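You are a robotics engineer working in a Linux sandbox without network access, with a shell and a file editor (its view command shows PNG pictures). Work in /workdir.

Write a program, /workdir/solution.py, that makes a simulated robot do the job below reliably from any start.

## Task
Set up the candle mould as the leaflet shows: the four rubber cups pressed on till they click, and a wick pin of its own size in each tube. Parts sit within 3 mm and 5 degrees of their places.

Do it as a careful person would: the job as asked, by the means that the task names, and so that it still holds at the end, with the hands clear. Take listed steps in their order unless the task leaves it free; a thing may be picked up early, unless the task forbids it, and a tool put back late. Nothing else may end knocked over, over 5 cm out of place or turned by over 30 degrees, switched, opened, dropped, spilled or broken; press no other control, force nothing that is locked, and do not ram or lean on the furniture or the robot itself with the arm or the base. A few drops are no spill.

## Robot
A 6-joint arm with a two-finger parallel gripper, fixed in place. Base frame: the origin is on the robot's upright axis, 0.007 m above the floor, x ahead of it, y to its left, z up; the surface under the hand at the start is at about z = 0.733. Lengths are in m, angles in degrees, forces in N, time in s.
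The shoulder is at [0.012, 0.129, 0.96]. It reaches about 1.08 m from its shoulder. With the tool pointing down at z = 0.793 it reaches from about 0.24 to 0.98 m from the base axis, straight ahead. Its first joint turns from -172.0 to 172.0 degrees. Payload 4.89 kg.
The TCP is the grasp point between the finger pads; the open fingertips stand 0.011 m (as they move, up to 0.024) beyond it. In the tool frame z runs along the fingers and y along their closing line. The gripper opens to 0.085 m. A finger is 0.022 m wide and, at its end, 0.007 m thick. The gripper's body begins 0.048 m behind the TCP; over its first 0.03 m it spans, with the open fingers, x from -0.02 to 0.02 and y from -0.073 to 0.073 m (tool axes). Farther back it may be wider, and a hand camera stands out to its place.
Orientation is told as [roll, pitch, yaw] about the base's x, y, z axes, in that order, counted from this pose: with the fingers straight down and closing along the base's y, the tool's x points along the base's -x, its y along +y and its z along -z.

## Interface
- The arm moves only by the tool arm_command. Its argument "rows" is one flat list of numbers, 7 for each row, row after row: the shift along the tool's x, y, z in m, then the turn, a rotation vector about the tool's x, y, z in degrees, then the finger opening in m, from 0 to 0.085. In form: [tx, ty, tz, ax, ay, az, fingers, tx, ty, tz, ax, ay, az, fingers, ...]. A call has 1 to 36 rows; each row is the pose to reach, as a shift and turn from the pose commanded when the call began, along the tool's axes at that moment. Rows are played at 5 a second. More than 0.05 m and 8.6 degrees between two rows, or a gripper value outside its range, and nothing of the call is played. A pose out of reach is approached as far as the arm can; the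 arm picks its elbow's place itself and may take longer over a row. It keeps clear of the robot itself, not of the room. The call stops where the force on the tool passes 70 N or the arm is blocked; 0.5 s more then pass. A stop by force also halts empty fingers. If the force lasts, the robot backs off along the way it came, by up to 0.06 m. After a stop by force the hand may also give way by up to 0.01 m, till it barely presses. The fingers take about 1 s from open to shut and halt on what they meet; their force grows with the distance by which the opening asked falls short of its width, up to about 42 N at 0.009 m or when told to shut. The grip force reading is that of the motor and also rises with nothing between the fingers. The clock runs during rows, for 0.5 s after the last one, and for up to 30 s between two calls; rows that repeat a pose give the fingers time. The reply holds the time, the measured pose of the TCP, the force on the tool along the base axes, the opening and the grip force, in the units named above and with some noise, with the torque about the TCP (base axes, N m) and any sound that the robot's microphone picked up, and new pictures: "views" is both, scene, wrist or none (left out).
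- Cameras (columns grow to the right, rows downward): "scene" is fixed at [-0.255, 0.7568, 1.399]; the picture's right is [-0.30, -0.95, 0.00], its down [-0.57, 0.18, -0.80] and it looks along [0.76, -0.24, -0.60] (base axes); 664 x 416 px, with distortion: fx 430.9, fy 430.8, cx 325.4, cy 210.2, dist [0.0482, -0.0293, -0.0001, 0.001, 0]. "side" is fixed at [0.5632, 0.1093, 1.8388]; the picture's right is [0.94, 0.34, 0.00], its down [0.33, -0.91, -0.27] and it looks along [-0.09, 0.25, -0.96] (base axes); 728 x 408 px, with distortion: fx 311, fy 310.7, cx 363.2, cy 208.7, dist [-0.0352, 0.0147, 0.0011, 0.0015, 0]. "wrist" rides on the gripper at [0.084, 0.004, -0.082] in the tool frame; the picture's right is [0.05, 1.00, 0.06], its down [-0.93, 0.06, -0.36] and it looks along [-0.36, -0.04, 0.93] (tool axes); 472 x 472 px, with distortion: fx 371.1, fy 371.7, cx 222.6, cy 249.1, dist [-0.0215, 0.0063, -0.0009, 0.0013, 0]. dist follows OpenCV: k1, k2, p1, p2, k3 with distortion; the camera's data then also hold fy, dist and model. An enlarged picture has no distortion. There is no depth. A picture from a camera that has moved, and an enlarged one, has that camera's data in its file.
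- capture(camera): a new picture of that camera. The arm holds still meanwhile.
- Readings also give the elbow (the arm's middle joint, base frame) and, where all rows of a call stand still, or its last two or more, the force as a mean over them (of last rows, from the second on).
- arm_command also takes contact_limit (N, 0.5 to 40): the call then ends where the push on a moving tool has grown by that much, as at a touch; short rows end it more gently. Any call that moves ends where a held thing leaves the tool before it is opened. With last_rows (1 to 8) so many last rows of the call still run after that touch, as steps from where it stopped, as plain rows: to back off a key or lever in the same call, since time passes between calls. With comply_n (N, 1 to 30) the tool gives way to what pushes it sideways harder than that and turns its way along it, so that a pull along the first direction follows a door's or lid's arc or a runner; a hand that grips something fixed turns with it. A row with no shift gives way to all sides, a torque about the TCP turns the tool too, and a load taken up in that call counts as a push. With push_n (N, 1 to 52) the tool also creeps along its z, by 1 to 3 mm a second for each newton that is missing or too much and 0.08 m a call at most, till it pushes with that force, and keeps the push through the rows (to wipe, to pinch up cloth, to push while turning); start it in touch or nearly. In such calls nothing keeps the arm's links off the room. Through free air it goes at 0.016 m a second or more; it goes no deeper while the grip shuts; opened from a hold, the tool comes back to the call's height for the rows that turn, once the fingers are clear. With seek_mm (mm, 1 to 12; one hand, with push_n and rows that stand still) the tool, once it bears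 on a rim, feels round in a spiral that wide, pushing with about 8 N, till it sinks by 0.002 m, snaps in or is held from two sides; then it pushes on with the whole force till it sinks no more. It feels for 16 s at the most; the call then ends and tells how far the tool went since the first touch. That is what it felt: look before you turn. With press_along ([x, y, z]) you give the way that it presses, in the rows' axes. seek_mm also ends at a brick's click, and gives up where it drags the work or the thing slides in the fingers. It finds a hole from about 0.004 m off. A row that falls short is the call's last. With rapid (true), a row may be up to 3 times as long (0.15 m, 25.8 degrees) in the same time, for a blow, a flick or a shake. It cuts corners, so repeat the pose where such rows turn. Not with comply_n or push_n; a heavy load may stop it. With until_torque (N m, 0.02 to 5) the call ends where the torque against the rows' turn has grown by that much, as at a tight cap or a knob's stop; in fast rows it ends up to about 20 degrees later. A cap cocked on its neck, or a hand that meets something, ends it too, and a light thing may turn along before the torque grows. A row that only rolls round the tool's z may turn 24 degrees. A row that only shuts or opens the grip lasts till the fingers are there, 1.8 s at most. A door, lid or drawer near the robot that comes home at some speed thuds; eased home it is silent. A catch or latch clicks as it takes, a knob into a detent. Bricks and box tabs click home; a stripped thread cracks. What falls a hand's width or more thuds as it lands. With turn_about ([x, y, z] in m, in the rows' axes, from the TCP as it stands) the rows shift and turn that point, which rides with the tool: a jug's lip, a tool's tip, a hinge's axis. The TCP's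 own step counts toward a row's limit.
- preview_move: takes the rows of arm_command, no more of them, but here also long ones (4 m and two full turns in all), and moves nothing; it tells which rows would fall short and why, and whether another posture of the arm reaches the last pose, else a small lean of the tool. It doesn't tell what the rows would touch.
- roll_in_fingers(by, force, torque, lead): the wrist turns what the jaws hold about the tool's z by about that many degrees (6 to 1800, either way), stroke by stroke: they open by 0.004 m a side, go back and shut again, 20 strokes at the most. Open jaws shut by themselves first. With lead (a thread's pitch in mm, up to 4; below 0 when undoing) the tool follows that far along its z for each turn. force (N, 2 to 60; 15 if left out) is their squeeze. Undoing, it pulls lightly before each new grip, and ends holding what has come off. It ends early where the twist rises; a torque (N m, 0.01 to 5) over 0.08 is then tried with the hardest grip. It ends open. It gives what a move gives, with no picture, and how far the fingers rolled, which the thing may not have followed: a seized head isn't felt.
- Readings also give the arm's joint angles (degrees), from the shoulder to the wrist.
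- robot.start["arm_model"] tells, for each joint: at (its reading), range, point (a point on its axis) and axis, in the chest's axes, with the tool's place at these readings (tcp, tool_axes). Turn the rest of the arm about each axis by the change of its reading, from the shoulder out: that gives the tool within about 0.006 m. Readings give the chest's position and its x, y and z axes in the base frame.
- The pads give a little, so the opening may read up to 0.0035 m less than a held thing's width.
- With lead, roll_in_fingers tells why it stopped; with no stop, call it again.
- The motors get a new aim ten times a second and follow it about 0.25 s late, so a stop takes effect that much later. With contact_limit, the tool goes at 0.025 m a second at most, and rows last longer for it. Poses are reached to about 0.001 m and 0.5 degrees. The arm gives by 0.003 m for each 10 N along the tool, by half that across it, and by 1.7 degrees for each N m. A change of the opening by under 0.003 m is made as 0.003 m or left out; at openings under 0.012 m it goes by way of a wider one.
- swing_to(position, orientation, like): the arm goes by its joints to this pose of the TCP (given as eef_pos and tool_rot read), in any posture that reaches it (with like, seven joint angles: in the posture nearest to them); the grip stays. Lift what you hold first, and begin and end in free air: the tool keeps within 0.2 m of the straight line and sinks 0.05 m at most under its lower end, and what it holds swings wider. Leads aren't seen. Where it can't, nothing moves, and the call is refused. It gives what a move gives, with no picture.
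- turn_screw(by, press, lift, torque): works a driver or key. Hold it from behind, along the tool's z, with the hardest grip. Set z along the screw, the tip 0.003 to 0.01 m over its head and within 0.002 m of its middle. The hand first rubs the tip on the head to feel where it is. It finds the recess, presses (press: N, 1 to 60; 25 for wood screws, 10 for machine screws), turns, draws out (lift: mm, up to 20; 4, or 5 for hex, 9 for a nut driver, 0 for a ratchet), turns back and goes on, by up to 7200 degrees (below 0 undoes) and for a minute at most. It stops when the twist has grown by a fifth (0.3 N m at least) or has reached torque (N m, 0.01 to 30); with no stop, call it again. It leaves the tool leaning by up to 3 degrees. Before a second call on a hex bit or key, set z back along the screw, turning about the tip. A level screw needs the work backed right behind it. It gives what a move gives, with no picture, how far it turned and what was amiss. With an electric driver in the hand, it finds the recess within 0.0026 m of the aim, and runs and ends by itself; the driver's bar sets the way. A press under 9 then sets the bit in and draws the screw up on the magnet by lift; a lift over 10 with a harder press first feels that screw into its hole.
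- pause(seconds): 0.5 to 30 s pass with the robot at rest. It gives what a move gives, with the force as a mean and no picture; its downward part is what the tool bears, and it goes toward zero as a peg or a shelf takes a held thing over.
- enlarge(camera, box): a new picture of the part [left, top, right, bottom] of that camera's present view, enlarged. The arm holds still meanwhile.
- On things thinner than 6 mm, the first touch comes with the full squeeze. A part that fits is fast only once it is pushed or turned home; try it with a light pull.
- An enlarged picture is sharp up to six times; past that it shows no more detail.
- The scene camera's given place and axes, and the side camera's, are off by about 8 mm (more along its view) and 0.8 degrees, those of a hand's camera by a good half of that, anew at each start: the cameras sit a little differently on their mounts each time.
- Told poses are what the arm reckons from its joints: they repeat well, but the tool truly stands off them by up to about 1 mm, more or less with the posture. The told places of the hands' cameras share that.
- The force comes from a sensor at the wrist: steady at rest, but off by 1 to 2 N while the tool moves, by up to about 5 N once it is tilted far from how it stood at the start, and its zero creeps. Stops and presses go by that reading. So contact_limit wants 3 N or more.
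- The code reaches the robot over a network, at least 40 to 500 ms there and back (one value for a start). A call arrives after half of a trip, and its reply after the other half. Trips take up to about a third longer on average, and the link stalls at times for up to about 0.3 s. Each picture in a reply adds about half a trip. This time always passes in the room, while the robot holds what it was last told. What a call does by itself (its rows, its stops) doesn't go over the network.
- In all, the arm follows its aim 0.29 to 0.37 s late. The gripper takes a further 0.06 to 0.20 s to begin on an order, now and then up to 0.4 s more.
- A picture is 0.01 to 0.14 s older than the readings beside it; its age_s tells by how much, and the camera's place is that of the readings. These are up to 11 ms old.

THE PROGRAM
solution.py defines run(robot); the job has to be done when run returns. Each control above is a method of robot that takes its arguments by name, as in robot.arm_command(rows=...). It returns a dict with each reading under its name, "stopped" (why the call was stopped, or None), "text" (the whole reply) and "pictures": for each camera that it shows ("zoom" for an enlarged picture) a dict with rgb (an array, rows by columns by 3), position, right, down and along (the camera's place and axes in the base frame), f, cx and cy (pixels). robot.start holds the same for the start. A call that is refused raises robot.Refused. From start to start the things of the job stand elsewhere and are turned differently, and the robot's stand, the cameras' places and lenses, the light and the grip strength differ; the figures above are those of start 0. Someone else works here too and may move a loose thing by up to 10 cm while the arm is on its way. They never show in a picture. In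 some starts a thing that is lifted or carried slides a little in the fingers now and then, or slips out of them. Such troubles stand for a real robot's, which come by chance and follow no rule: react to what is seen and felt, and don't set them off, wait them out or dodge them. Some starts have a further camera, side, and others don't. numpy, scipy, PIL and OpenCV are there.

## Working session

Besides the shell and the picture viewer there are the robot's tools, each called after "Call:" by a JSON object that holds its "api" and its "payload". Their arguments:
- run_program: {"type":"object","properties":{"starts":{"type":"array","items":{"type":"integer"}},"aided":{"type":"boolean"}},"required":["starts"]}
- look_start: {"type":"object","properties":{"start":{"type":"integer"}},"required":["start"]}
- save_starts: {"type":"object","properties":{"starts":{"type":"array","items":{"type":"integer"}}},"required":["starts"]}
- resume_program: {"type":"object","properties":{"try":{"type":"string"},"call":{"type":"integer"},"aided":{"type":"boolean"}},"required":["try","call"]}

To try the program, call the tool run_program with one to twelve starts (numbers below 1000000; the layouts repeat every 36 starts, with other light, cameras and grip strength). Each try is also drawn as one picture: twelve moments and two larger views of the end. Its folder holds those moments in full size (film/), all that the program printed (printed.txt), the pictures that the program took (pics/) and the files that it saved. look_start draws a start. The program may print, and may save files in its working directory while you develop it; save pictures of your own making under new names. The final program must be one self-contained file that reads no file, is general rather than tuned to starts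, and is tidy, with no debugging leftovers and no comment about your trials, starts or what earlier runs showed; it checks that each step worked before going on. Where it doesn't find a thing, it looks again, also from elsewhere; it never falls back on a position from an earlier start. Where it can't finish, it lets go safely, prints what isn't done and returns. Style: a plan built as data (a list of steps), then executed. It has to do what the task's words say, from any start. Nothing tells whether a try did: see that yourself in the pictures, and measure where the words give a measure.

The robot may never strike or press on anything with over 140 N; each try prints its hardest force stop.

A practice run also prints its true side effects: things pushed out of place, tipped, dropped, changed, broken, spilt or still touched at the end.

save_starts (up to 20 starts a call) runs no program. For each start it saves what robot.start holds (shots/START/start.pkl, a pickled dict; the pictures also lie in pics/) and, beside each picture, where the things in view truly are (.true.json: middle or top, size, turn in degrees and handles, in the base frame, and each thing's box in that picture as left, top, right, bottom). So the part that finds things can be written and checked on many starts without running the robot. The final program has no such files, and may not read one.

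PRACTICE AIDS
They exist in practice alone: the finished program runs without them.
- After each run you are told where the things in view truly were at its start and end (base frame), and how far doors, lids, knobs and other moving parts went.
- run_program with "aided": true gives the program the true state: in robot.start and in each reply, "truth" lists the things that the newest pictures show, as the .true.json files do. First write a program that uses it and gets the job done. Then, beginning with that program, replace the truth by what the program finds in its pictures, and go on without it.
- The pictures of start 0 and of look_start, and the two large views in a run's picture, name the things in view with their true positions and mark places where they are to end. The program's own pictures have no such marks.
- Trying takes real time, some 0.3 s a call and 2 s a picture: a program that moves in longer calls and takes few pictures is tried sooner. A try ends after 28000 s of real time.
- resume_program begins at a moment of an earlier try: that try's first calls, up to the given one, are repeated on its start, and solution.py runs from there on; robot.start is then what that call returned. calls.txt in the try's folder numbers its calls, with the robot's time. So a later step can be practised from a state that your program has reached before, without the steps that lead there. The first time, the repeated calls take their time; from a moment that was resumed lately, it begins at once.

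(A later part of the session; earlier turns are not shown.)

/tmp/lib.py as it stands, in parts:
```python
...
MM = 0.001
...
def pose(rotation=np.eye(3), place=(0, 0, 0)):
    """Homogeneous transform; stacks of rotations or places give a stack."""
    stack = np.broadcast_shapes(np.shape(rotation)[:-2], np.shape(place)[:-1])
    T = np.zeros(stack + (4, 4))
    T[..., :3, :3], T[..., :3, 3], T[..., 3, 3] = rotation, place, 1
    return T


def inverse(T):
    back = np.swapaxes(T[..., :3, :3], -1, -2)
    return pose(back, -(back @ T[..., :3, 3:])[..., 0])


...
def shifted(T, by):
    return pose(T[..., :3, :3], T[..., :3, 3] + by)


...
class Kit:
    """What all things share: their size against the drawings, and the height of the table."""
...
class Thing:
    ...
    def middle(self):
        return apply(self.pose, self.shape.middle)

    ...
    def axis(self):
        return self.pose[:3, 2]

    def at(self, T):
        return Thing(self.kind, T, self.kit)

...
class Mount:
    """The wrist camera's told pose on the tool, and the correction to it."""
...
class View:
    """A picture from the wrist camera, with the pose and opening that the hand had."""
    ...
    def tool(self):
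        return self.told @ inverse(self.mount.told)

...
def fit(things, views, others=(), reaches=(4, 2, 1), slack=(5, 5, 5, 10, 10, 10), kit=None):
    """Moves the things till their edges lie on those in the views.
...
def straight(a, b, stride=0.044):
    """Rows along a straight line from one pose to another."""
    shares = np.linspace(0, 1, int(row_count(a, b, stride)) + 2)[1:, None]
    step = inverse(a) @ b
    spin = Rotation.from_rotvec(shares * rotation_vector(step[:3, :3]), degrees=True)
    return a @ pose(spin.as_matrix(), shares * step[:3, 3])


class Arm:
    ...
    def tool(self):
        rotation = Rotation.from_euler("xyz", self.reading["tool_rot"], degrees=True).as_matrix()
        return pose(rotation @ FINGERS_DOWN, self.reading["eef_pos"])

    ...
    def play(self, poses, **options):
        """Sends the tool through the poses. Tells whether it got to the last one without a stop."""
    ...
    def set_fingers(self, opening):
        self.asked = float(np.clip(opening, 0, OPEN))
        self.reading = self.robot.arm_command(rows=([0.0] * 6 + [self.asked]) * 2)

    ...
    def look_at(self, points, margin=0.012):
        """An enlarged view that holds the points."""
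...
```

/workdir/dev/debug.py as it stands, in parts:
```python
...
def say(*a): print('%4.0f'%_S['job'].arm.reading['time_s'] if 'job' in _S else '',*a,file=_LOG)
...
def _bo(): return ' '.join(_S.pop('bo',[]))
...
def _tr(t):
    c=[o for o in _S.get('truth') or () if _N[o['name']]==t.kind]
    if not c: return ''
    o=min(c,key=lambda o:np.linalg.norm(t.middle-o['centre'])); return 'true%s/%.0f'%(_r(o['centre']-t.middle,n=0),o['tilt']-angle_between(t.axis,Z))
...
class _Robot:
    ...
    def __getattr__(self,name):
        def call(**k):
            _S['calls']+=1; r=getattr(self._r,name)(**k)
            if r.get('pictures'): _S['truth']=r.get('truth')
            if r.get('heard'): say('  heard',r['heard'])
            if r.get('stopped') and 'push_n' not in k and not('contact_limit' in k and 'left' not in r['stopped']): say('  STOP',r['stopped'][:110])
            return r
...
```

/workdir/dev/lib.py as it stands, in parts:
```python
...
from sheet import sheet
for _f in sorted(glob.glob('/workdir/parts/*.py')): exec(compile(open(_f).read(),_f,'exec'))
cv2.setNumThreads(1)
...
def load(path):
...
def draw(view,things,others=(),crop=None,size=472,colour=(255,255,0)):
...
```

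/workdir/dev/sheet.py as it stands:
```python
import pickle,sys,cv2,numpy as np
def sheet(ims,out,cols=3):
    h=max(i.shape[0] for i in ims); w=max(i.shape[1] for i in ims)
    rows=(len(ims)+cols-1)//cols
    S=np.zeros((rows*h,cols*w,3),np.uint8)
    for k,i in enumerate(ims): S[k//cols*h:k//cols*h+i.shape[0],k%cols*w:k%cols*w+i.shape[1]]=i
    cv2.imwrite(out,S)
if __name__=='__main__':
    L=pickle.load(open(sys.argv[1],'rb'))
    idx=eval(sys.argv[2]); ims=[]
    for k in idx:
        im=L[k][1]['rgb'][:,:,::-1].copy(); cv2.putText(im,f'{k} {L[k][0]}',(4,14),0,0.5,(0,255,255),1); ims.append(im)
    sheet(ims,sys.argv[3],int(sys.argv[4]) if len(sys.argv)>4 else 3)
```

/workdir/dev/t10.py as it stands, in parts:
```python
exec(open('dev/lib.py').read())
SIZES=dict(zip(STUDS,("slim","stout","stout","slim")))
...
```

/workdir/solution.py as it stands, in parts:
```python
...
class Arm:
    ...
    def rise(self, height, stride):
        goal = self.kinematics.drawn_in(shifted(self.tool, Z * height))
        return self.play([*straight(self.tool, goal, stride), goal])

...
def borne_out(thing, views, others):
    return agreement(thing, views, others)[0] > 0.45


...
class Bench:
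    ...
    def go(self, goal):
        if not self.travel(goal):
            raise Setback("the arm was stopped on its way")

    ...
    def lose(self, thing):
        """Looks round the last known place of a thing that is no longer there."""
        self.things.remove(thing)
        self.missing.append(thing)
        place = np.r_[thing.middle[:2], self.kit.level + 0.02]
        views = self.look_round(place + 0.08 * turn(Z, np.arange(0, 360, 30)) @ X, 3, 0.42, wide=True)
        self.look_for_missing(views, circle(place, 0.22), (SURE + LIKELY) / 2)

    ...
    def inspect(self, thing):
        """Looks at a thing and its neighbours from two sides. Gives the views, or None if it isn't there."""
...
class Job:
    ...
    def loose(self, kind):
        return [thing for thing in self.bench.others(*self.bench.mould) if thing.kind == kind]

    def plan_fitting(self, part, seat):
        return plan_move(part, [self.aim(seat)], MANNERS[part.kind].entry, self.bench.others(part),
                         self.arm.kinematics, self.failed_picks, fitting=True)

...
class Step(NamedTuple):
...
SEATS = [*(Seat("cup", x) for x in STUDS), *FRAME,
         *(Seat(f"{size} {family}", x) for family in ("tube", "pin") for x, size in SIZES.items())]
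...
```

```bash
cd /workdir; head -62 runs/015_start38/out.txt | cut -c1-170; echo ...; grep -n -A24 "== fit the rail" runs/015_start38/out.txt | cut -c1-170; grep -c . runs/015_start*/out.txt
```

```text
   0 == find the base and the parts call 0
  22 search 1/1 2s leaflet[0.703, 0.928, 0.875]/60:1.67
  42 search 1/1 3s rail[0.383, 0.783, 0.763]/0:2.02
  42 search 1/1 3s rack[0.803, 0.305, 0.765]/1:1.85
  42 search 1/1 2s tray[0.333, 0.727, 0.753]/0:0.65
  71 search 14/14 27s
  71 == move parts away that lie on or against the base call 71
 108 inspect slim pin[0.647, 0.413, 0.757]/110 [0.1, 0.2, 0.4][-0.7, -1.3, -0.7] v7:0.70/360 v8:0.63/334 v9:0.64/335 v14:0.72/156 v15:0.83/155 true[-0.0, -0.0, -0.0]/-0
 108 take cost 1.5 hold 1 tilt 20>15 open +32 call 75
 115   lower short 0.4  [1.0, 0.7, 0.3]
 119   held [-0.1, 0.0, -0.2][-0.0, 0.0, 0.0] w-0.5/17N v16:0.86/154 v17:0.76/135 true[0.0, 0.0, -0.0]/1
 128   held [-0.0, -0.0, 0.0][0.0, 0.0, 0.0] w-0.5/16N v18:0.72/135 true[-1.0, 0.0, -1.0]/1
 132   lower short 1.6 touch [0.2, 0.8, 0.1]
 135 == fit the cup at -81 mm call 87
 142 inspect cup[0.359, 0.644, 0.758]/0 [0.1, 0.1, 0.9][-0.1, -0.0, 2.0] v19:0.90/81 v20:0.90/106 true[0.0, 0.0, 0.0]/0
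 142 take cost 0.1 hold 0 tilt 0>0 open +14 call 91
 149   lower short -0.3  [0.2, 0.2, 0.1]
 153   held [-0.1, 0.0, -0.1][0.0, 0.3, -0.0] w-2.6/4N v21:0.88/110 v22:0.61/73 true[-1.0, -0.0, -0.0]/-0
 157   held [0.0, -0.0, 0.0][0.0, 0.1, 0.0] w-2.6/4N v23:0.54/74 true[-1.0, 0.0, -0.0]/-0
 157   mould [0.4, 0.1, 0.0][-0.0, -0.0, 0.1] v23:0.57/186 
 160   lower short 7.6 touch [0.4, 0.5, 0.0]
 170   press (30,) [1.0, 1.9, -8.1] [-1.4, -0.7, 4.0] stopped in row 3: it sank and bears again, or is held from two sides; the commanded pose i
 178   lower short 3.8 touch [-0.3, 0.0, 0.6]
 178   heard snap
 182   press (52,) [0.7, 0.2, -1.6] [-10.6, -8.7, 51.9] None
 182   STOP stopped in row 6: the held thing left the tool; the commanded pose is now the measured one
 189   mould [-0.5, -1.1, 0.0][0.0, 0.0, 0.0] v25:0.77/411 
 189   in_place cup -81 [0.5, 0.8, 1.4][-0.0, 0.0, 0.0] v25:0.91/188 true[-0.0, -0.0, -1.0]/0
 189 == fit the cup at -29 mm call 114
 196 inspect cup[0.356, 0.556, 0.75]/0 [0.8, 0.3, 0.4][0.6, -0.3, -1.1] v26:0.90/81 v27:0.89/108 true[-1.0, -0.0, -0.0]/-0
 196 take cost 0.1 hold 0 tilt 0>0 open +14 call 118
 202   lower short -0.3  [0.1, -0.4, 0.4]
 206   held [0.1, 0.0, 0.1][-0.0, 0.1, -0.0] w-2.2/3N v28:0.87/109 v29:0.63/73 true[-0.0, 0.0, -0.0]/-0
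 209   held [0.1, 0.0, 0.1][-0.0, 0.1, 0.0] w-2.2/3N v30:0.56/73 true[-0.0, 1.0, -1.0]/1
 209   mould [0.1, 0.3, -0.0][0.0, -0.0, 0.2] v30:0.68/257 
 212   lower short 7.3 touch [-0.1, 0.2, -0.4]
 212   heard snap
 219   press (30,) [-0.5, 1.4, -7.4] [0.9, -0.2, 0.1] stopped in row 3: it sank and bears again, or is held from two sides; the commanded pose i
 228   mould [0.2, -0.1, 0.0][0.0, -0.0, 0.3] v32:0.83/457 
 228   in_place cup -29 [0.1, 0.8, 1.5][-0.0, 0.0, 0.0] v32:0.90/189 true[-0.0, 0.0, -1.0]/0
 228 == fit the cup at +29 mm call 137
 235 inspect cup[0.326, 0.739, 0.758]/0 [0.1, 0.2, 0.6][-0.5, -0.6, -2.4] v33:0.85/109 v34:0.85/109 true[-0.0, -0.0, -0.0]/0
 235 take cost 0.3 hold 0 tilt 0>0 open +22 call 141
 246   lower short -0.0  [-0.4, 0.8, -0.3]
 250   held [0.1, -0.0, 0.1][-0.0, 0.1, -0.0] w-2.6/3N v35:0.83/42 v36:0.45/81 true[-0.0, -0.0, -1.0]/-0
 255   held [0.1, -0.0, 0.1][0.0, 0.0, -0.0] w-2.6/4N v37:0.46/81 true[-1.0, -0.0, -1.0]/-0
 255   mould [0.1, -0.3, -0.0][0.0, 0.0, -0.2] v37:0.68/301 
 258   lower short 8.4 touch [-0.1, -0.2, -0.1]
 266   press (30,) [0.5, 3.6, -9.4] [-0.4, 0.7, 3.3] stopped in row 3: it sank and bears again, or is held from two sides; the commanded pose i
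 274   lower short 3.6 touch [-0.1, 0.7, 0.4]
 274   heard snap
 277   press (52,) [1.3, 0.2, -3.1] [-10.6, -9.5, 52.3] None
 277   STOP stopped in row 6: the held thing left the tool; the commanded pose is now the measured one
 284   mould [0.3, -0.0, 0.0][0.0, -0.0, 0.3] v39:0.83/405 
 284   in_place cup 29 [-0.5, 0.4, 1.5][-0.0, 0.0, -0.0] v39:0.91/188 true[0.0, 0.0, -1.0]/0
 284 == fit the cup at +81 mm call 165
 293 inspect cup[0.39, 0.882, 0.75]/0 [0.3, 0.1, 0.1][-0.9, 0.5, 1.6] v40:0.89/109 v41:0.88/108 true[-1.0, 0.0, -0.0]/-0
 293 take cost 0.8 hold 0 tilt 20>20 open +14 call 169
 308   lower short 0.2  [1.5, 0.5, 0.3]
 313   held [0.4, 0.0, 0.4][-0.0, 0.3, -0.0] w-2.2/3N v42:0.92/110 v43:0.65/79 true[-1.0, 1.0, -0.0]/-0
 325   held [-0.1, 0.0, -0.0][-0.0, -0.0, -0.0] w-2.2/3N v44:0.56/80 true[-1.0, 0.0, 0.0]/-0
 325   mould [0.4, -0.1, -0.0][-0.0, -0.0, -0.2] v44:0.75/169 
...
94: 436 == fit the rail at +0 mm call 244
95- 448 inspect rail[0.383, 0.783, 0.762]/0 [-0.8, -0.7, -0.5][0.0, -0.0, -0.0] v61:0.70/444 v62:0.79/431 true[-0.0, 0.0, 1.0]/-0
96- 448 take cost 0.1 hold 0 tilt 0>0 open +22 call 255
97- 461   lower short -0.3  [0.3, -0.1, 0.2]
98- 466   held [-0.4, -0.2, -0.1][-0.0, -0.2, -0.1] w0.2/34N v63:0.80/296 v64:0.74/167 true[-0.0, 0.0, 1.0]/-0
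99- 471   held [-0.1, 0.2, -0.0][0.0, -0.2, 0.0] w0.2/34N v65:0.61/172 true[-1.0, -0.0, -0.0]/-0
100- 471   mould [0.0, 0.0, 0.0][0.0, 0.0, 0.0] v65:0.00/0 !
101- 480   mould [-0.6, 0.4, 0.0][-0.0, -0.0, 0.1] v67:0.31/827 !
102- 480 search 0/1 1s
103- 489   mould [0.3, 0.2, -0.0][-0.0, -0.0, -0.1] v69:0.05/821 !
104- 489 search 0/1 1s
105- 498   mould [-0.2, 0.4, -0.0][0.0, -0.0, 0.1] v71:0.05/823 !
106- 498 search 0/1 1s
107- 498 SETBACK the mould is no longer where it was  call 297
108- 506   lower short 0.0  [1.1, -0.7, 0.9]
109- 517 inspect rail[0.546, 0.62, 0.813]/48 [0.4, 0.3, -2.5][-2.3, -0.6, -0.6] v72:0.12/436! true[13.0, -19.0, -59.0]/-44
110- 530 search 1/1 1s rail[0.559, 0.601, 0.754]/2:1.84
111- 539 inspect rail[0.56, 0.601, 0.753]/3 [0.5, 0.5, -0.7][0.1, -1.2, -0.1] v77:0.82/386 v78:0.77/409 true[-1.0, -0.0, 1.0]/1
112- 539 take cost 0.4 hold 0 tilt 3>0 open +14 call 338
113- 548   lower short 0.1  [0.7, 0.1, -0.3]
114- 553   held [-0.0, -0.3, 0.0][-0.0, -0.6, -0.1] w0.2/35N v79:0.79/297 v80:0.73/171 true[0.0, 1.0, 0.0]/0
115- 560   held [-0.3, 0.3, 0.0][-0.0, 0.0, 0.0] w0.2/35N v81:0.70/172 true[-0.0, 1.0, 0.0]/1
116- 560   mould [0.0, 0.0, 0.0][0.0, 0.0, 0.0] v81:0.00/0 !
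117- 568   mould [-0.0, -0.6, 0.0][-0.0, -0.0, -0.0] v83:0.34/819 !
118- 568 search 0/1 1s
runs/015_start38/out.txt:176
runs/015_start43/out.txt:127
```

```bash
cd /workdir && grep -E "==|SETBACK|STOP|NOT|press|heard" runs/015_start43/out.txt | cut -c1-190 | head -40
```

```text
   0 == find the base and the parts call 0
  94 == move parts away that lie on or against the base call 70
  94 == fit the cup at -81 mm call 70
 137 SETBACK the cup is no longer where it was v16:0.02/110! call 76
 186   STOP stopped in row 6: the held thing left the tool; the commanded pose is now the measured one
 209   press (30,) [-0.8, 0.2, -3.8] [0.8, 0.2, 1.7] stopped in row 3: the force on the tool passed its limit at 87 N (the readings are from af
 217   heard snap
 221   press (52,) [-0.7, 0.5, -1.8] [-15.1, -5.1, 53.0] None
 221   STOP stopped in row 5: the held thing left the tool; the commanded pose is now the measured one
 229 == fit the cup at -29 mm call 124
 269   press (30,) [-1.3, -0.6, -4.1] [-0.3, 0.5, 1.7] stopped in row 3: the force on the tool passed its limit at 70 N (the readings are from af
 278   heard snap
 282   press (52,) [0.9, 0.0, -2.0] [-8.2, -6.8, 52.4] None
 282   STOP stopped in row 5: the held thing left the tool; the commanded pose is now the measured one
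 291 == fit the cup at +29 mm call 151
 308   STOP stopped in row 7: the held thing left the tool; the commanded pose is now the measured one
 335   press (30,) [-1.4, 1.1, -7.6] [-0.1, 0.0, 4.4] stopped in row 3: it sank and bears again, or is held from two sides; the commanded pose i
 344   heard snap
 348   press (52,) [-0.2, 0.7, -1.9] [-11.4, -7.2, 51.1] None
 348   STOP stopped in row 6: the held thing left the tool; the commanded pose is now the measured one
 356 == fit the cup at +81 mm call 179
 381   heard thud
 381   STOP stopped in row 15: the held thing left the tool; the commanded pose is now the measured one
 386 SETBACK the cup didn't get to its place  call 191
 450   STOP stopped in row 7: the held thing left the tool; the commanded pose is now the measured one
 453   STOP stopped in row 3: the held thing left the tool; the commanded pose is now the measured one
 461 SETBACK the cup didn't come with the hand  call 227
 522   STOP stopped in row 5: the held thing left the tool; the commanded pose is now the measured one
 628   STOP stopped in row 7: the held thing left the tool; the commanded pose is now the measured one
 630   STOP stopped in row 3: the held thing left the tool; the commanded pose is now the measured one
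 638 SETBACK the cup didn't come with the hand  call 301
 660   STOP stopped in row 7: the held thing left the tool; the commanded pose is now the measured one
 662   STOP stopped in row 3: the held thing left the tool; the commanded pose is now the measured one
 670 SETBACK the cup didn't come with the hand  call 315
 707 SETBACK the cup didn't come with the hand  call 331
```

```bash
cd /workdir && grep -vE "mould|search|==" runs/015_start43/out.txt | cut -c1-125 | sed -e 's/; the commanded.*//' -e 's/stopped in//' | awk 'NR<=16 || (NR>=42 && NR<=95)'; cat runs/011_start32/out.txt | cut -c1-130 | head -32
```

```text
 134 inspect cup[0.159, 0.697, 0.738]/0 [-0.7, 0.4, 0.4][0.1, 0.2, 2.3] v7:0.72/361 v8:0.72/348 v9:0.71/332 v14:0.91/81 v15:0
 134 take cost 0.1 hold 0 tilt 0>0 open +22 call 74
 137 SETBACK the cup is no longer where it was v16:0.02/110! call 76
 147 inspect cup[0.159, 0.697, 0.738]/0 [-0.2, -0.5, 0.6][-0.0, -0.0, -0.0] v17:0.01/83! true[3.0, -56.0, -0.0]/0
 178 inspect cup[0.162, 0.64, 0.738]/0 [-0.5, 0.2, -0.2][0.2, 0.1, 1.6] v22:0.91/81 v23:0.91/108 true[-0.0, 1.0, 0.0]/0
 178 take cost 0.1 hold 0 tilt 0>0 open +22 call 101
 186   lower short -0.1  [0.2, 0.0, 0.6]
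 186   STOP  row 6: the held thing left the tool
 190   held [-0.0, -0.0, 0.0][-0.0, 0.1, 0.0] w-2.4/2N v24:0.93/110 v25:0.62/73 true[-1.0, 0.0, 0.0]/-0
 195   held [-0.1, -0.0, -0.1][-0.0, 0.1, 0.0] w-2.4/3N v26:0.57/74 true[-0.0, 0.0, -0.0]/-0
 201   lower short 3.2 touch [0.9, 0.6, 1.4]
 209   press (30,) [-0.8, 0.2, -3.8] [0.8, 0.2, 1.7]  row 3: the force on the tool passed its limit at 87 N (the re
 217   lower short 3.8 touch [0.5, 0.5, 1.2]
 217   heard snap
 221   press (52,) [-0.7, 0.5, -1.8] [-15.1, -5.1, 53.0] None
 221   STOP  row 5: the held thing left the tool
 356   in_place cup 29 [0.0, -0.1, 0.7][0.0, 0.0, 0.0] v42:0.94/188 true[-0.0, 0.0, 0.0]/0
 366 inspect cup[0.341, 0.724, 0.745]/0 [0.1, -0.4, 0.0][0.0, 0.0, -0.0] v43:0.91/81 v44:0.92/108 true[-0.0, -0.0, 0.0]/0
 366 take cost 0.3 hold 0 tilt 0>0 open +22 call 183
 376   lower short 0.4  [1.3, 0.0, 0.6]
 381   held [0.1, -0.0, 0.1][-0.0, 0.2, 0.0] w-3.2/5N v45:0.92/109 v46:0.52/69 true[-1.0, -0.0, 1.0]/-0
 381   heard thud
 381   STOP  row 15: the held thing left the tool
 386   held [0.0, 0.0, 0.0][0.0, 0.0, 0.0] w-3.6/0N v47:0.24/70! v47:0.24/70! v47:0.22/67! true[-37.0, -32.0, -63.0]/-0
 386 SETBACK the cup didn't get to its place  call 191
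 395 inspect cup[0.655, 0.514, 0.737]/9 [-3.9, -1.0, -0.5][-8.0, 4.7, 2.0] v48:0.05/82! true[-33.0, -31.0, 12.0]/-9
 435 inspect cup[0.701, 0.48, 0.741]/90 [-0.1, 0.3, 0.5][-1.2, -0.2, -0.8] v53:0.88/63 v54:0.74/92 true[0.0, 0.0, -1.0]/0
 435 take cost 8.7 hold 0 tilt 32>30 open +32 call 218
 450   lower short 0.1  [1.9, -0.5, -1.2]
 450   STOP  row 7: the held thing left the tool
 453   STOP  row 3: the held thing left the tool
 455   held [0.0, 0.0, 0.0][0.0, 0.0, 0.0] w-0.8/0N v55:0.91/60 v56:0.30/65! v56:0.31/65! v56:0.29/65! true[-1.0, 0.0, -21.0]
 457   lower short 10.9 touch [2.1, -0.2, -2.0]
 461 SETBACK the cup didn't come with the hand  call 227
 471 inspect cup[0.7, 0.48, 0.744]/92 [-0.2, 0.3, -6.8][1.2, 3.3, 0.4] v57:0.85/74 v58:0.46/92 true[-0.0, 0.0, -4.0]/-2
 471 take cost 4.6 hold 0 tilt 12>10 open +22 call 232
 483   lower short 1.3  [-0.1, 0.3, 4.7]
 488   held [0.5, -0.1, 0.6][0.0, -0.1, 0.0] w-2.8/2N v59:0.68/102 v60:0.42/73! v60:0.45/73 true[0.0, -0.0, -0.0]/-0
 494   held [-0.7, -0.0, 0.0][-0.0, -0.2, -0.0] w-2.8/3N v61:0.44/74! v61:0.44/74! v61:0.45/74 true[-0.0, 1.0, 1.0]/-0
 498   lower short 0.5 touch [1.3, 0.8, 1.3]
 510 inspect cup[0.5, 0.576, 0.74]/90 [-0.4, 0.6, 0.3][0.2, 0.3, 1.8] v62:0.87/63 v63:0.89/67 true[0.0, 0.0, 0.0]/0
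 510 take cost 3.1 hold 0 tilt 0>0 open +22 call 247
 522   lower short -0.2  [1.1, 0.7, 0.7]
 522   STOP  row 5: the held thing left the tool
 526   held [1.1, -0.0, 1.1][0.0, 0.1, -0.0] w-2.8/3N v64:0.69/101 v65:0.27/69! v65:0.48/69 true[-1.0, 1.0, 1.0]/-0
 529   held [0.1, -0.0, 0.1][0.0, -0.0, -0.0] w-2.8/3N v66:0.48/70 true[-1.0, 0.0, 1.0]/-0
 533   lower short 0.3  [0.6, 0.7, 1.1]
 544 inspect cup[0.424, 0.501, 0.74]/90 [-0.8, 0.9, 0.3][-0.1, -0.1, -0.2] v67:0.86/63 v68:0.89/67 true[-0.0, -0.0, 0.0]/0
 544 take cost 3.1 hold 0 tilt 0>0 open +22 call 262
 557   lower short -0.9  [1.2, 0.3, 0.7]
 562   held [0.2, -0.0, 0.2][0.0, -0.1, -0.0] w-3.6/4N v69:0.70/101 v70:0.46/66 true[-1.0, 1.0, -0.0]/-1
 565   held [-0.0, -0.1, 0.1][0.0, -0.2, -0.0] w-3.6/4N v71:0.45/66! v71:0.46/66 true[-1.0, 0.0, -0.0]/1
 569   lower short 0.9 touch [0.7, 0.8, 0.9]
 580 inspect cup[0.515, 0.59, 0.74]/90 [-0.1, 0.4, -0.1][0.1, 0.2, -0.1] v72:0.87/63 v73:0.90/67 true[-0.0, 0.0, 0.0]/0
 580 take cost 3.1 hold 0 tilt 0>0 open +22 call 277
 592   lower short 0.0  [1.3, 0.2, 1.1]
 598   held [0.0, 0.0, 0.0][-0.0, -0.2, -0.0] w-2.8/3N v74:0.70/101 v75:0.47/70 true[-1.0, 0.0, 0.0]/-0
 600   held [-0.2, -0.0, -0.1][0.0, -0.1, 0.0] w-2.8/2N v76:0.48/70 true[-0.0, 1.0, -1.0]/-0
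 604   lower short 0.9 touch [1.4, 1.1, 1.0]
 615 inspect cup[0.44, 0.515, 0.74]/90 [-0.6, 0.3, -0.2][0.2, 0.2, -0.1] v77:0.87/63 v78:0.89/67 true[-0.0, -0.0, 0.0]/0
 615 take cost 3.1 hold 0 tilt 0>0 open +22 call 292
 628   lower short -0.4  [1.7, -0.1, 0.7]
 628   STOP  row 7: the held thing left the tool
 630   STOP  row 3: the held thing left the tool
 632   held [0.0, 0.0, 0.0][0.0, 0.0, 0.0] w-3.2/0N v79:0.70/101 v80:0.31/66! v80:0.29/65! v80:0.36/67! true[-1.0, 1.0, -19.0
 634   lower short 7.9 touch [1.1, 0.1, 0.4]
 638 SETBACK the cup didn't come with the hand  call 301
 647 inspect cup[0.44, 0.516, 0.74]/90 [-0.8, 0.3, -7.6][-0.1, 0.2, 0.0] v81:0.88/63 v82:0.89/67 true[0.0, 0.0, -0.0]/0
 647 take cost 3.1 hold 0 tilt 0>0 open +22 call 306
 660   lower short 0.3  [1.2, 0.6, 0.9]
grip 0.0174 90.2 [0.2539, 0.564, 0.7711] [0.6, 0.3, 0.6] 0.0179 3.1 None None
    91.5 [0.2539, 0.564, 0.7711] [0.9, 0.8, 0.8] 0.0179 2.6 None None
    92.8 [0.2539, 0.564, 0.7711] [1.0, 0.8, 1.0] 0.0179 2.7 None None
    94.2 [0.2539, 0.564, 0.7711] [0.5, 0.5, 1.0] 0.0179 2.6 None None
  lift 95.7 [0.2537, 0.5642, 0.8012] [0.3, 0.7, -0.8] 0.0179 2.7 None None
  down 98.0 [0.2544, 0.564, 0.771] [0.2, 0.0, 2.6] 0.0179 2.5 None None
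grip 0.0164 102.0 [0.2541, 0.564, 0.7711] [-0.2, 0.3, 0.6] 0.0173 8.5 None None
    103.3 [0.2541, 0.5639, 0.7712] [-0.1, 0.3, 1.3] 0.0163 5.7 None None
    104.7 [0.2541, 0.5639, 0.7712] [-0.1, 0.6, 1.4] 0.0163 5.6 None None
    106.0 [0.2541, 0.5639, 0.7712] [-0.3, 0.3, 1.2] 0.0163 5.6 None None
  lift 107.5 [0.2539, 0.5638, 0.8002] [-0.1, 0.2, -0.4] 0.0163 6.2 None None
  down 109.8 [0.2543, 0.5645, 0.7711] [0.1, 0.4, 1.5] 0.0163 5.4 None None
grip 0.0154 113.4 [0.2541, 0.5644, 0.7706] [0.3, 0.4, 0.3] 0.0176 6.5 stopped in row 2: the held thing left the tool; the commande
    114.7 [0.254, 0.5642, 0.771] [-0.2, -1.7, 4.4] 0.0176 8.8 None None
    116.0 [0.254, 0.5643, 0.771] [0.3, -0.8, 2.4] 0.0168 5.4 None None
    117.3 [0.254, 0.5643, 0.771] [0.1, -0.9, 2.2] 0.0168 5.4 None None
  lift 118.9 [0.2538, 0.564, 0.8004] [0.7, 0.4, 0.0] 0.0168 5.4 None None
  down 121.2 [0.2538, 0.5642, 0.7712] [0.9, 0.4, 0.4] 0.0168 5.1 None None
grip 0.0144 124.6 [0.2537, 0.5643, 0.7707] [0.5, 0.4, 0.6] 0.0176 12.9 stopped in row 2: the held thing left the tool; the command
    125.9 [0.2537, 0.5643, 0.771] [0.4, 0.5, 0.1] 0.016 8.3 None None
    127.2 [0.2537, 0.5643, 0.771] [0.6, 0.6, 0.2] 0.016 8.6 None None
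    128.5 [0.2537, 0.5643, 0.771] [0.6, 0.5, 0.2] 0.016 8.8 None None
  lift 130.1 [0.2534, 0.5641, 0.8006] [0.1, -0.3, -0.2] 0.016 8.4 None None
  down 132.4 [0.254, 0.5639, 0.7711] [0.2, -0.2, -0.1] 0.016 8.2 None None
grip 0.0120 136.3 [0.2538, 0.5637, 0.7718] [0.4, -0.4, 2.7] 0.0144 14.3 None None
    137.6 [0.2538, 0.5637, 0.7717] [0.3, -0.5, 3.7] 0.0144 14.2 None None
    138.9 [0.2538, 0.5637, 0.7717] [0.2, -1.2, 3.8] 0.0144 14.6 None None
    140.2 [0.2538, 0.5637, 0.7717] [-0.1, -0.8, 4.6] 0.0144 14.7 None None
  lift 141.8 [0.254, 0.5642, 0.7998] [1.2, -0.6, -0.2] 0.0144 14.3 None None
  down 144.1 [0.2538, 0.5642, 0.7716] [0.7, 0.6, 1.2] 0.0144 14.1 None None
```

```bash
cd /workdir && cat >> dev/lib.py <<'EOF'
def jobrun(name):
    f=sorted(glob.glob('/workdir/runs/*%s/job.pkl'%(name if '_' in str(name) else 'start%s'%name)))[-1]; D=pickle.load(open(f,'rb')); return D
def state_things(st):
    kit=Kit(*st['kit']); return [Thing(k,P,kit) for k,P in st['things']]
def shot(D,n,after=True):
    d=D['shots'][n]; st=(D['shots'][n+1]['state'] if after and n+1<len(D['shots']) else d['state']) or D['states'][-1][1]
    v=View.__new__(View); v.__dict__.update(d,rgb=cv2.imdecode(d['jpg'],1),mount=Mount(st['told'],st['fix']),_tones={}); T=state_things(st)
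    s0=d['state']
    if s0 and s0['held'] is not None: T[s0['held']].pose=v.tool@(st if st['held']==s0['held'] else s0)['in_hand']
    elif st['held'] is not None and s0: T[st['held']].pose=s0['things'][st['held']][1]
    return v,T
EOF
cat > dev/v.py <<'EOF'
exec(open('dev/lib.py').read())
ims=[]; size=int(os.environ.get('S',300))
for a in sys.argv[1:]:
    name,ns=a.split(':'); D=jobrun(name)
    for n in ns.split(','):
        v,T=shot(D,int(n.strip('r'))); im=draw(v,[] if 'r' in n else T,T,size=size); cv2.putText(im,'%s:%s %s'%(name,n,v.by[0]),(4,14),0,.45,(0,255,255)); ims.append(im)
sheet(ims,'v/x.png',min(len(ims),1500//size))
EOF
python dev/v.py 38:22,36,23,17,65 43:$(grep -E "  held" runs/015_start43/out.txt | sed -e 's/.*v\([0-9]*\):.*/\1r/' | tail -10 | paste -sd,)
```

```text
(no output)
```

View /workdir/v/x.png

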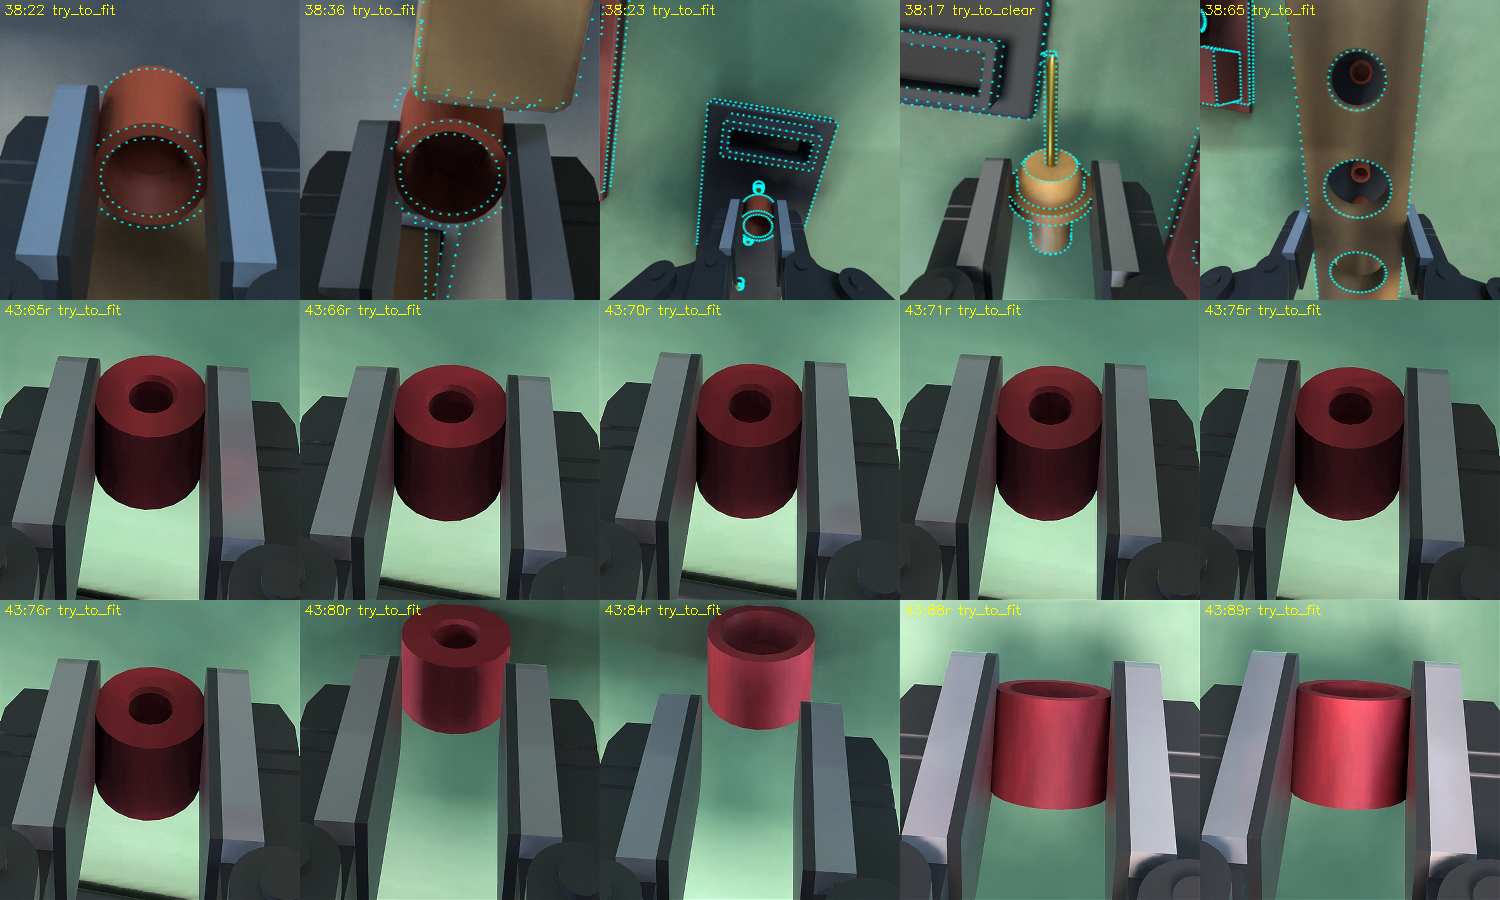

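```bash
cd /workdir && cat > dev/resume.py <<'EOF'
# usage: resume.py run call [extra.py]  -> writes solution.py that goes on from the step that began at that call
exec(open('dev/lib.py').read())
import base64,zlib
D=jobrun(sys.argv[1]); call=int(sys.argv[2]); title,st=[(t,s) for t,s in D['states'] if s and s['calls']==call and t!='restore'][-1]
start=dict(D['start']); start['pictures']={k:{**p,'rgb':p['rgb']*0} for k,p in start['pictures'].items()}
src=''.join(open(f).read() for f in sorted(glob.glob('parts/*.py')))+open('dev/debug.py').read()
src+='\nimport base64,zlib\nRESUME=pickle.loads(zlib.decompress(base64.b64decode(%r)))\n'%base64.b64encode(zlib.compress(pickle.dumps((start,st))))
src+='PLAN=PLAN[[s.title for s in PLAN].index(%r):]\n'%title
for f in sys.argv[3:]: src+=open(f).read() if f.endswith('.py') else f+'\n'
open('solution.py','w').write(src); print(title)
EOF
cat > dev/exp4.py <<'EOF'
def trial(job):
    A,B=job.arm,job.bench
    cup=min(job.loose('cup'),key=lambda c:np.linalg.norm(c.middle[:2])+10*c.middle[2])
    V=B.inspect(cup); m=job.plan_fitting(cup,SEATS[0]); A.asked=m.width+.014
    for steps in [(3.3,),(8,),(3.3,6.5),(3.3,6.5,9.7),(0.5,6.5),(12,)]*3:
        for k in range(4):
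            B.go(shifted(cup.pose@m.grip,Z*.03)); v=A.look_at(cup.skin); fit([cup],[v],B.things,(8,4,2,1),(5,5,.01,.01,.01,.01))
            if borne_out(cup,[v],B.things): break
            B.lose(cup); cup=min([c for c in job.loose('cup') if c.axis[2]>.98],key=lambda c:np.linalg.norm(c.middle[:2])+10*c.middle[2]); B.inspect(cup); m=job.plan_fitting(cup,SEATS[0]); A.asked=m.width+.014
        T=cup.pose@m.grip; A.play([*straight(A.tool,T,.01),T]); out=[]
        def note(): r=A.reading; out.append('%.1f/%.0f%s'%((r['grip_width']-m.width)/MM,r['gripper_force'],'!' if r['stopped'] else ''))
        for s in steps: A.set_fingers(m.width-s*MM); note(); A.reading=A.robot.pause(seconds=1.2); note()
        A.rise(.03,.01); note(); U=A.tool; A.play([shifted(U,X*.04),U,shifted(U,Y*.04),U,U]); note()
        c=cup.at(A.tool@inverse(m.grip)); v=A.look_at(c.skin)
        A.play([*straight(A.tool,shifted(T,-Z*.004),.001)],contact_limit=8); out.append('z%.1f'%((A.tool[2,3]-T[2,3])/MM)); A.set_fingers(m.width+.014)
        say('RESULT',steps,*out,'v%d'%v.n,_tr(c)); _bo()
PLAN=[Step('trial',trial)]
EOF
python dev/resume.py 015_start43 70 dev/exp4.py
```

```text
fit the cup at -81 mm
```

Call:
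{"api": "resume_program", "payload": {"try": "015_start43", "call": 70, "aided": true}}

```text
start 43: the program ran to its end; ended at 642 s after 249 calls; force stops 0; side effects: the hand isn't clear of cm cup0; picture: runs/016_start43/film.png
truly, at the start (base frame, m): candle mould base middle [0.603, 0.466, 0.745], turned 41.0 degrees; oak upright middle [0.281, 0.78, 0.789], turned 139.0 degrees; oak upright middle [0.379, 0.695, 0.789], turned 139.0 degrees; holed rail middle [0.378, 0.792, 0.751], turned -41.0 degrees; slim pewter tube middle [0.786, 0.508, 0.742], turned -99.0 degrees; slim wick pin middle [0.705, 0.333, 0.752], turned 41.0 degrees; stout pewter tube middle [0.817, 0.126, 0.782], turned 121.0 degrees; stout wick pin middle [1.009, 0.316, 0.741], turned -43.0 degrees; stout pewter tube middle [0.948, 0.372, 0.782], turned -96.0 degrees; stout wick pin middle [0.889, 0.183, 0.741], turned 113.0 degrees; slim pewter tube middle [0.714, 0.416, 0.749], turned 42.0 degrees; slim wick pin middle [0.735, 0.218, 0.745], turned -164.0 degrees; rubber cup middle [0.159, 0.698, 0.738], turned 17.0 degrees; rubber cup middle [0.336, 0.665, 0.745], turned 138.0 degrees; rubber cup middle [0.457, 0.64, 0.738], turned -55.0 degrees; rubber cup middle [0.341, 0.724, 0.745], turned 83.0 degrees
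truly, at the end (base frame, m): candle mould base middle [0.603, 0.466, 0.745], turned 41.0 degrees; oak upright middle [0.281, 0.78, 0.789], turned 139.0 degrees; oak upright middle [0.379, 0.695, 0.789], turned 139.0 degrees; holed rail middle [0.378, 0.792, 0.751], turned -41.0 degrees; slim pewter tube middle [0.786, 0.508, 0.742], turned -99.0 degrees; slim wick pin middle [0.705, 0.333, 0.752], turned 41.0 degrees; stout pewter tube middle [0.817, 0.126, 0.782], turned 121.0 degrees; stout wick pin middle [1.009, 0.316, 0.741], turned -43.0 degrees; stout pewter tube middle [0.948, 0.372, 0.782], turned -96.0 degrees; stout wick pin middle [0.889, 0.183, 0.741], turned 113.0 degrees; slim pewter tube middle [0.714, 0.416, 0.749], turned 42.0 degrees; slim wick pin middle [0.735, 0.218, 0.745], turned -164.0 degrees; rubber cup middle [0.17, 0.639, 0.738], turned 17.0 degrees; rubber cup middle [0.336, 0.665, 0.745], turned 138.0 degrees; rubber cup middle [0.457, 0.64, 0.738], turned -55.0 degrees; rubber cup middle [0.341, 0.724, 0.745], turned 83.0 degrees
The candle mould is set up.
```

```bash
cd /workdir; d=$(ls -d runs/* | tail -1); echo $d; grep -E "RESULT|search|Error|SETB|heard" $d/out.txt | cut -c1-150 | sort -s -k3,4; python dev/v.py $(basename $d):$(grep RESULT $d/out.txt | sed -e 's/.* v\([0-9]*\).*/\1r/' | head -5 | paste -sd,)
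```

```text
runs/016_start43
 285 RESULT (0.5, 6.5) -0.8/0 -0.8/1 -4.8/6 -4.8/7 -4.8/7 -4.8/7 z-0.1 v17 true[-1.0, 1.0, -0.0]/-0
 450 RESULT (0.5, 6.5) -0.8/0 -0.8/1 -3.6/12! -5.2/9 -5.2/9 -5.2/9 z0.0 v29 true[-0.0, 1.0, -1.0]/-0
 616 RESULT (0.5, 6.5) -0.8/0 -0.8/0 -4.8/7 -4.8/7 -4.8/7 -4.8/7 z-0.6 v41 true[0.0, -0.0, -0.0]/-0
 311 RESULT (12,) -6.8/23 -6.8/24 -6.8/23 -6.8/24 z0.2 v19 true[0.0, -0.0, -0.0]/-0
 475 RESULT (12,) -6.8/23 -6.8/23 -6.8/24 -6.8/23 z0.3 v31 true[0.0, 1.0, -0.0]/-0
 641 RESULT (12,) -6.8/24 -6.8/23 -6.8/24 -6.8/24 z-2.4 v43 true[-0.0, -0.0, -0.0]/-0
 224 RESULT (3.3, 6.5) -3.2/3 -3.2/3 -4.8/9 -4.8/9 -4.8/8 -5.2/9 z0.2 v13 true[-1.0, 1.0, -1.0]/-0
 390 RESULT (3.3, 6.5) -3.2/3 -3.2/3 -4.8/8 -4.8/8 -4.8/8 -4.8/8 z0.4 v25 true[-0.0, 1.0, -0.0]/-0
 554 RESULT (3.3, 6.5) -3.2/3 -3.2/4 -4.8/8 -4.8/8 -4.8/8 -4.8/8 z-0.2 v37 true[0.0, -0.0, -0.0]/-0
 256 RESULT (3.3, 6.5, 9.7) -2.8/4! -2.8/3 -4.8/8 -4.8/9 -6.4/19 -6.4/20 -6.4/19 -6.4/20 z0.1 v15 true[-1.0, 1.0, -0.0]/-0
 422 RESULT (3.3, 6.5, 9.7) -3.6/4 -3.6/4 -5.2/9 -5.2/8 -6.4/19 -6.4/19 -6.4/19 -6.4/20 z0.4 v27 true[0.0, 1.0, -1.0]/1
 587 RESULT (3.3, 6.5, 9.7) -3.2/3 -3.2/3 -4.8/9 -4.8/9 -6.4/17 -6.4/18 -6.4/17 -6.4/18 z0.7 v39 true[-0.0, 0.0, -2.0]/-0
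 500 RESULT (3.3,) -2.4/2! -2.4/2 -2.4/2 -2.4/2 z-3.5 v33 true[0.0, 0.0, 1.0]/-0
 336 RESULT (3.3,) -2.4/5! -2.8/3 -2.8/3 -2.8/2 z-3.2 v21 true[-1.0, 1.0, 1.0]/-0
 170 RESULT (3.3,) -2.8/2 -2.8/2 -2.8/3 -2.8/3 z-3.0 v9 true[0.0, 0.0, -0.0]/-0
 525 RESULT (8,) -5.6/11 -5.6/12 -5.6/11 -5.6/11 z-0.3 v35 true[-0.0, -0.0, -0.0]/-0
 195 RESULT (8,) -5.6/12 -5.6/12 -5.6/12 -5.6/12 z0.1 v11 true[-0.0, 0.0, -0.0]/-0
 361 RESULT (8,) -5.6/12 -5.6/12 -5.6/12 -5.6/12 z0.5 v23 true[0.0, 1.0, -1.0]/-0
 130 search 1/1 2s cup[0.162, 0.64, 0.738]/0:1.84
```

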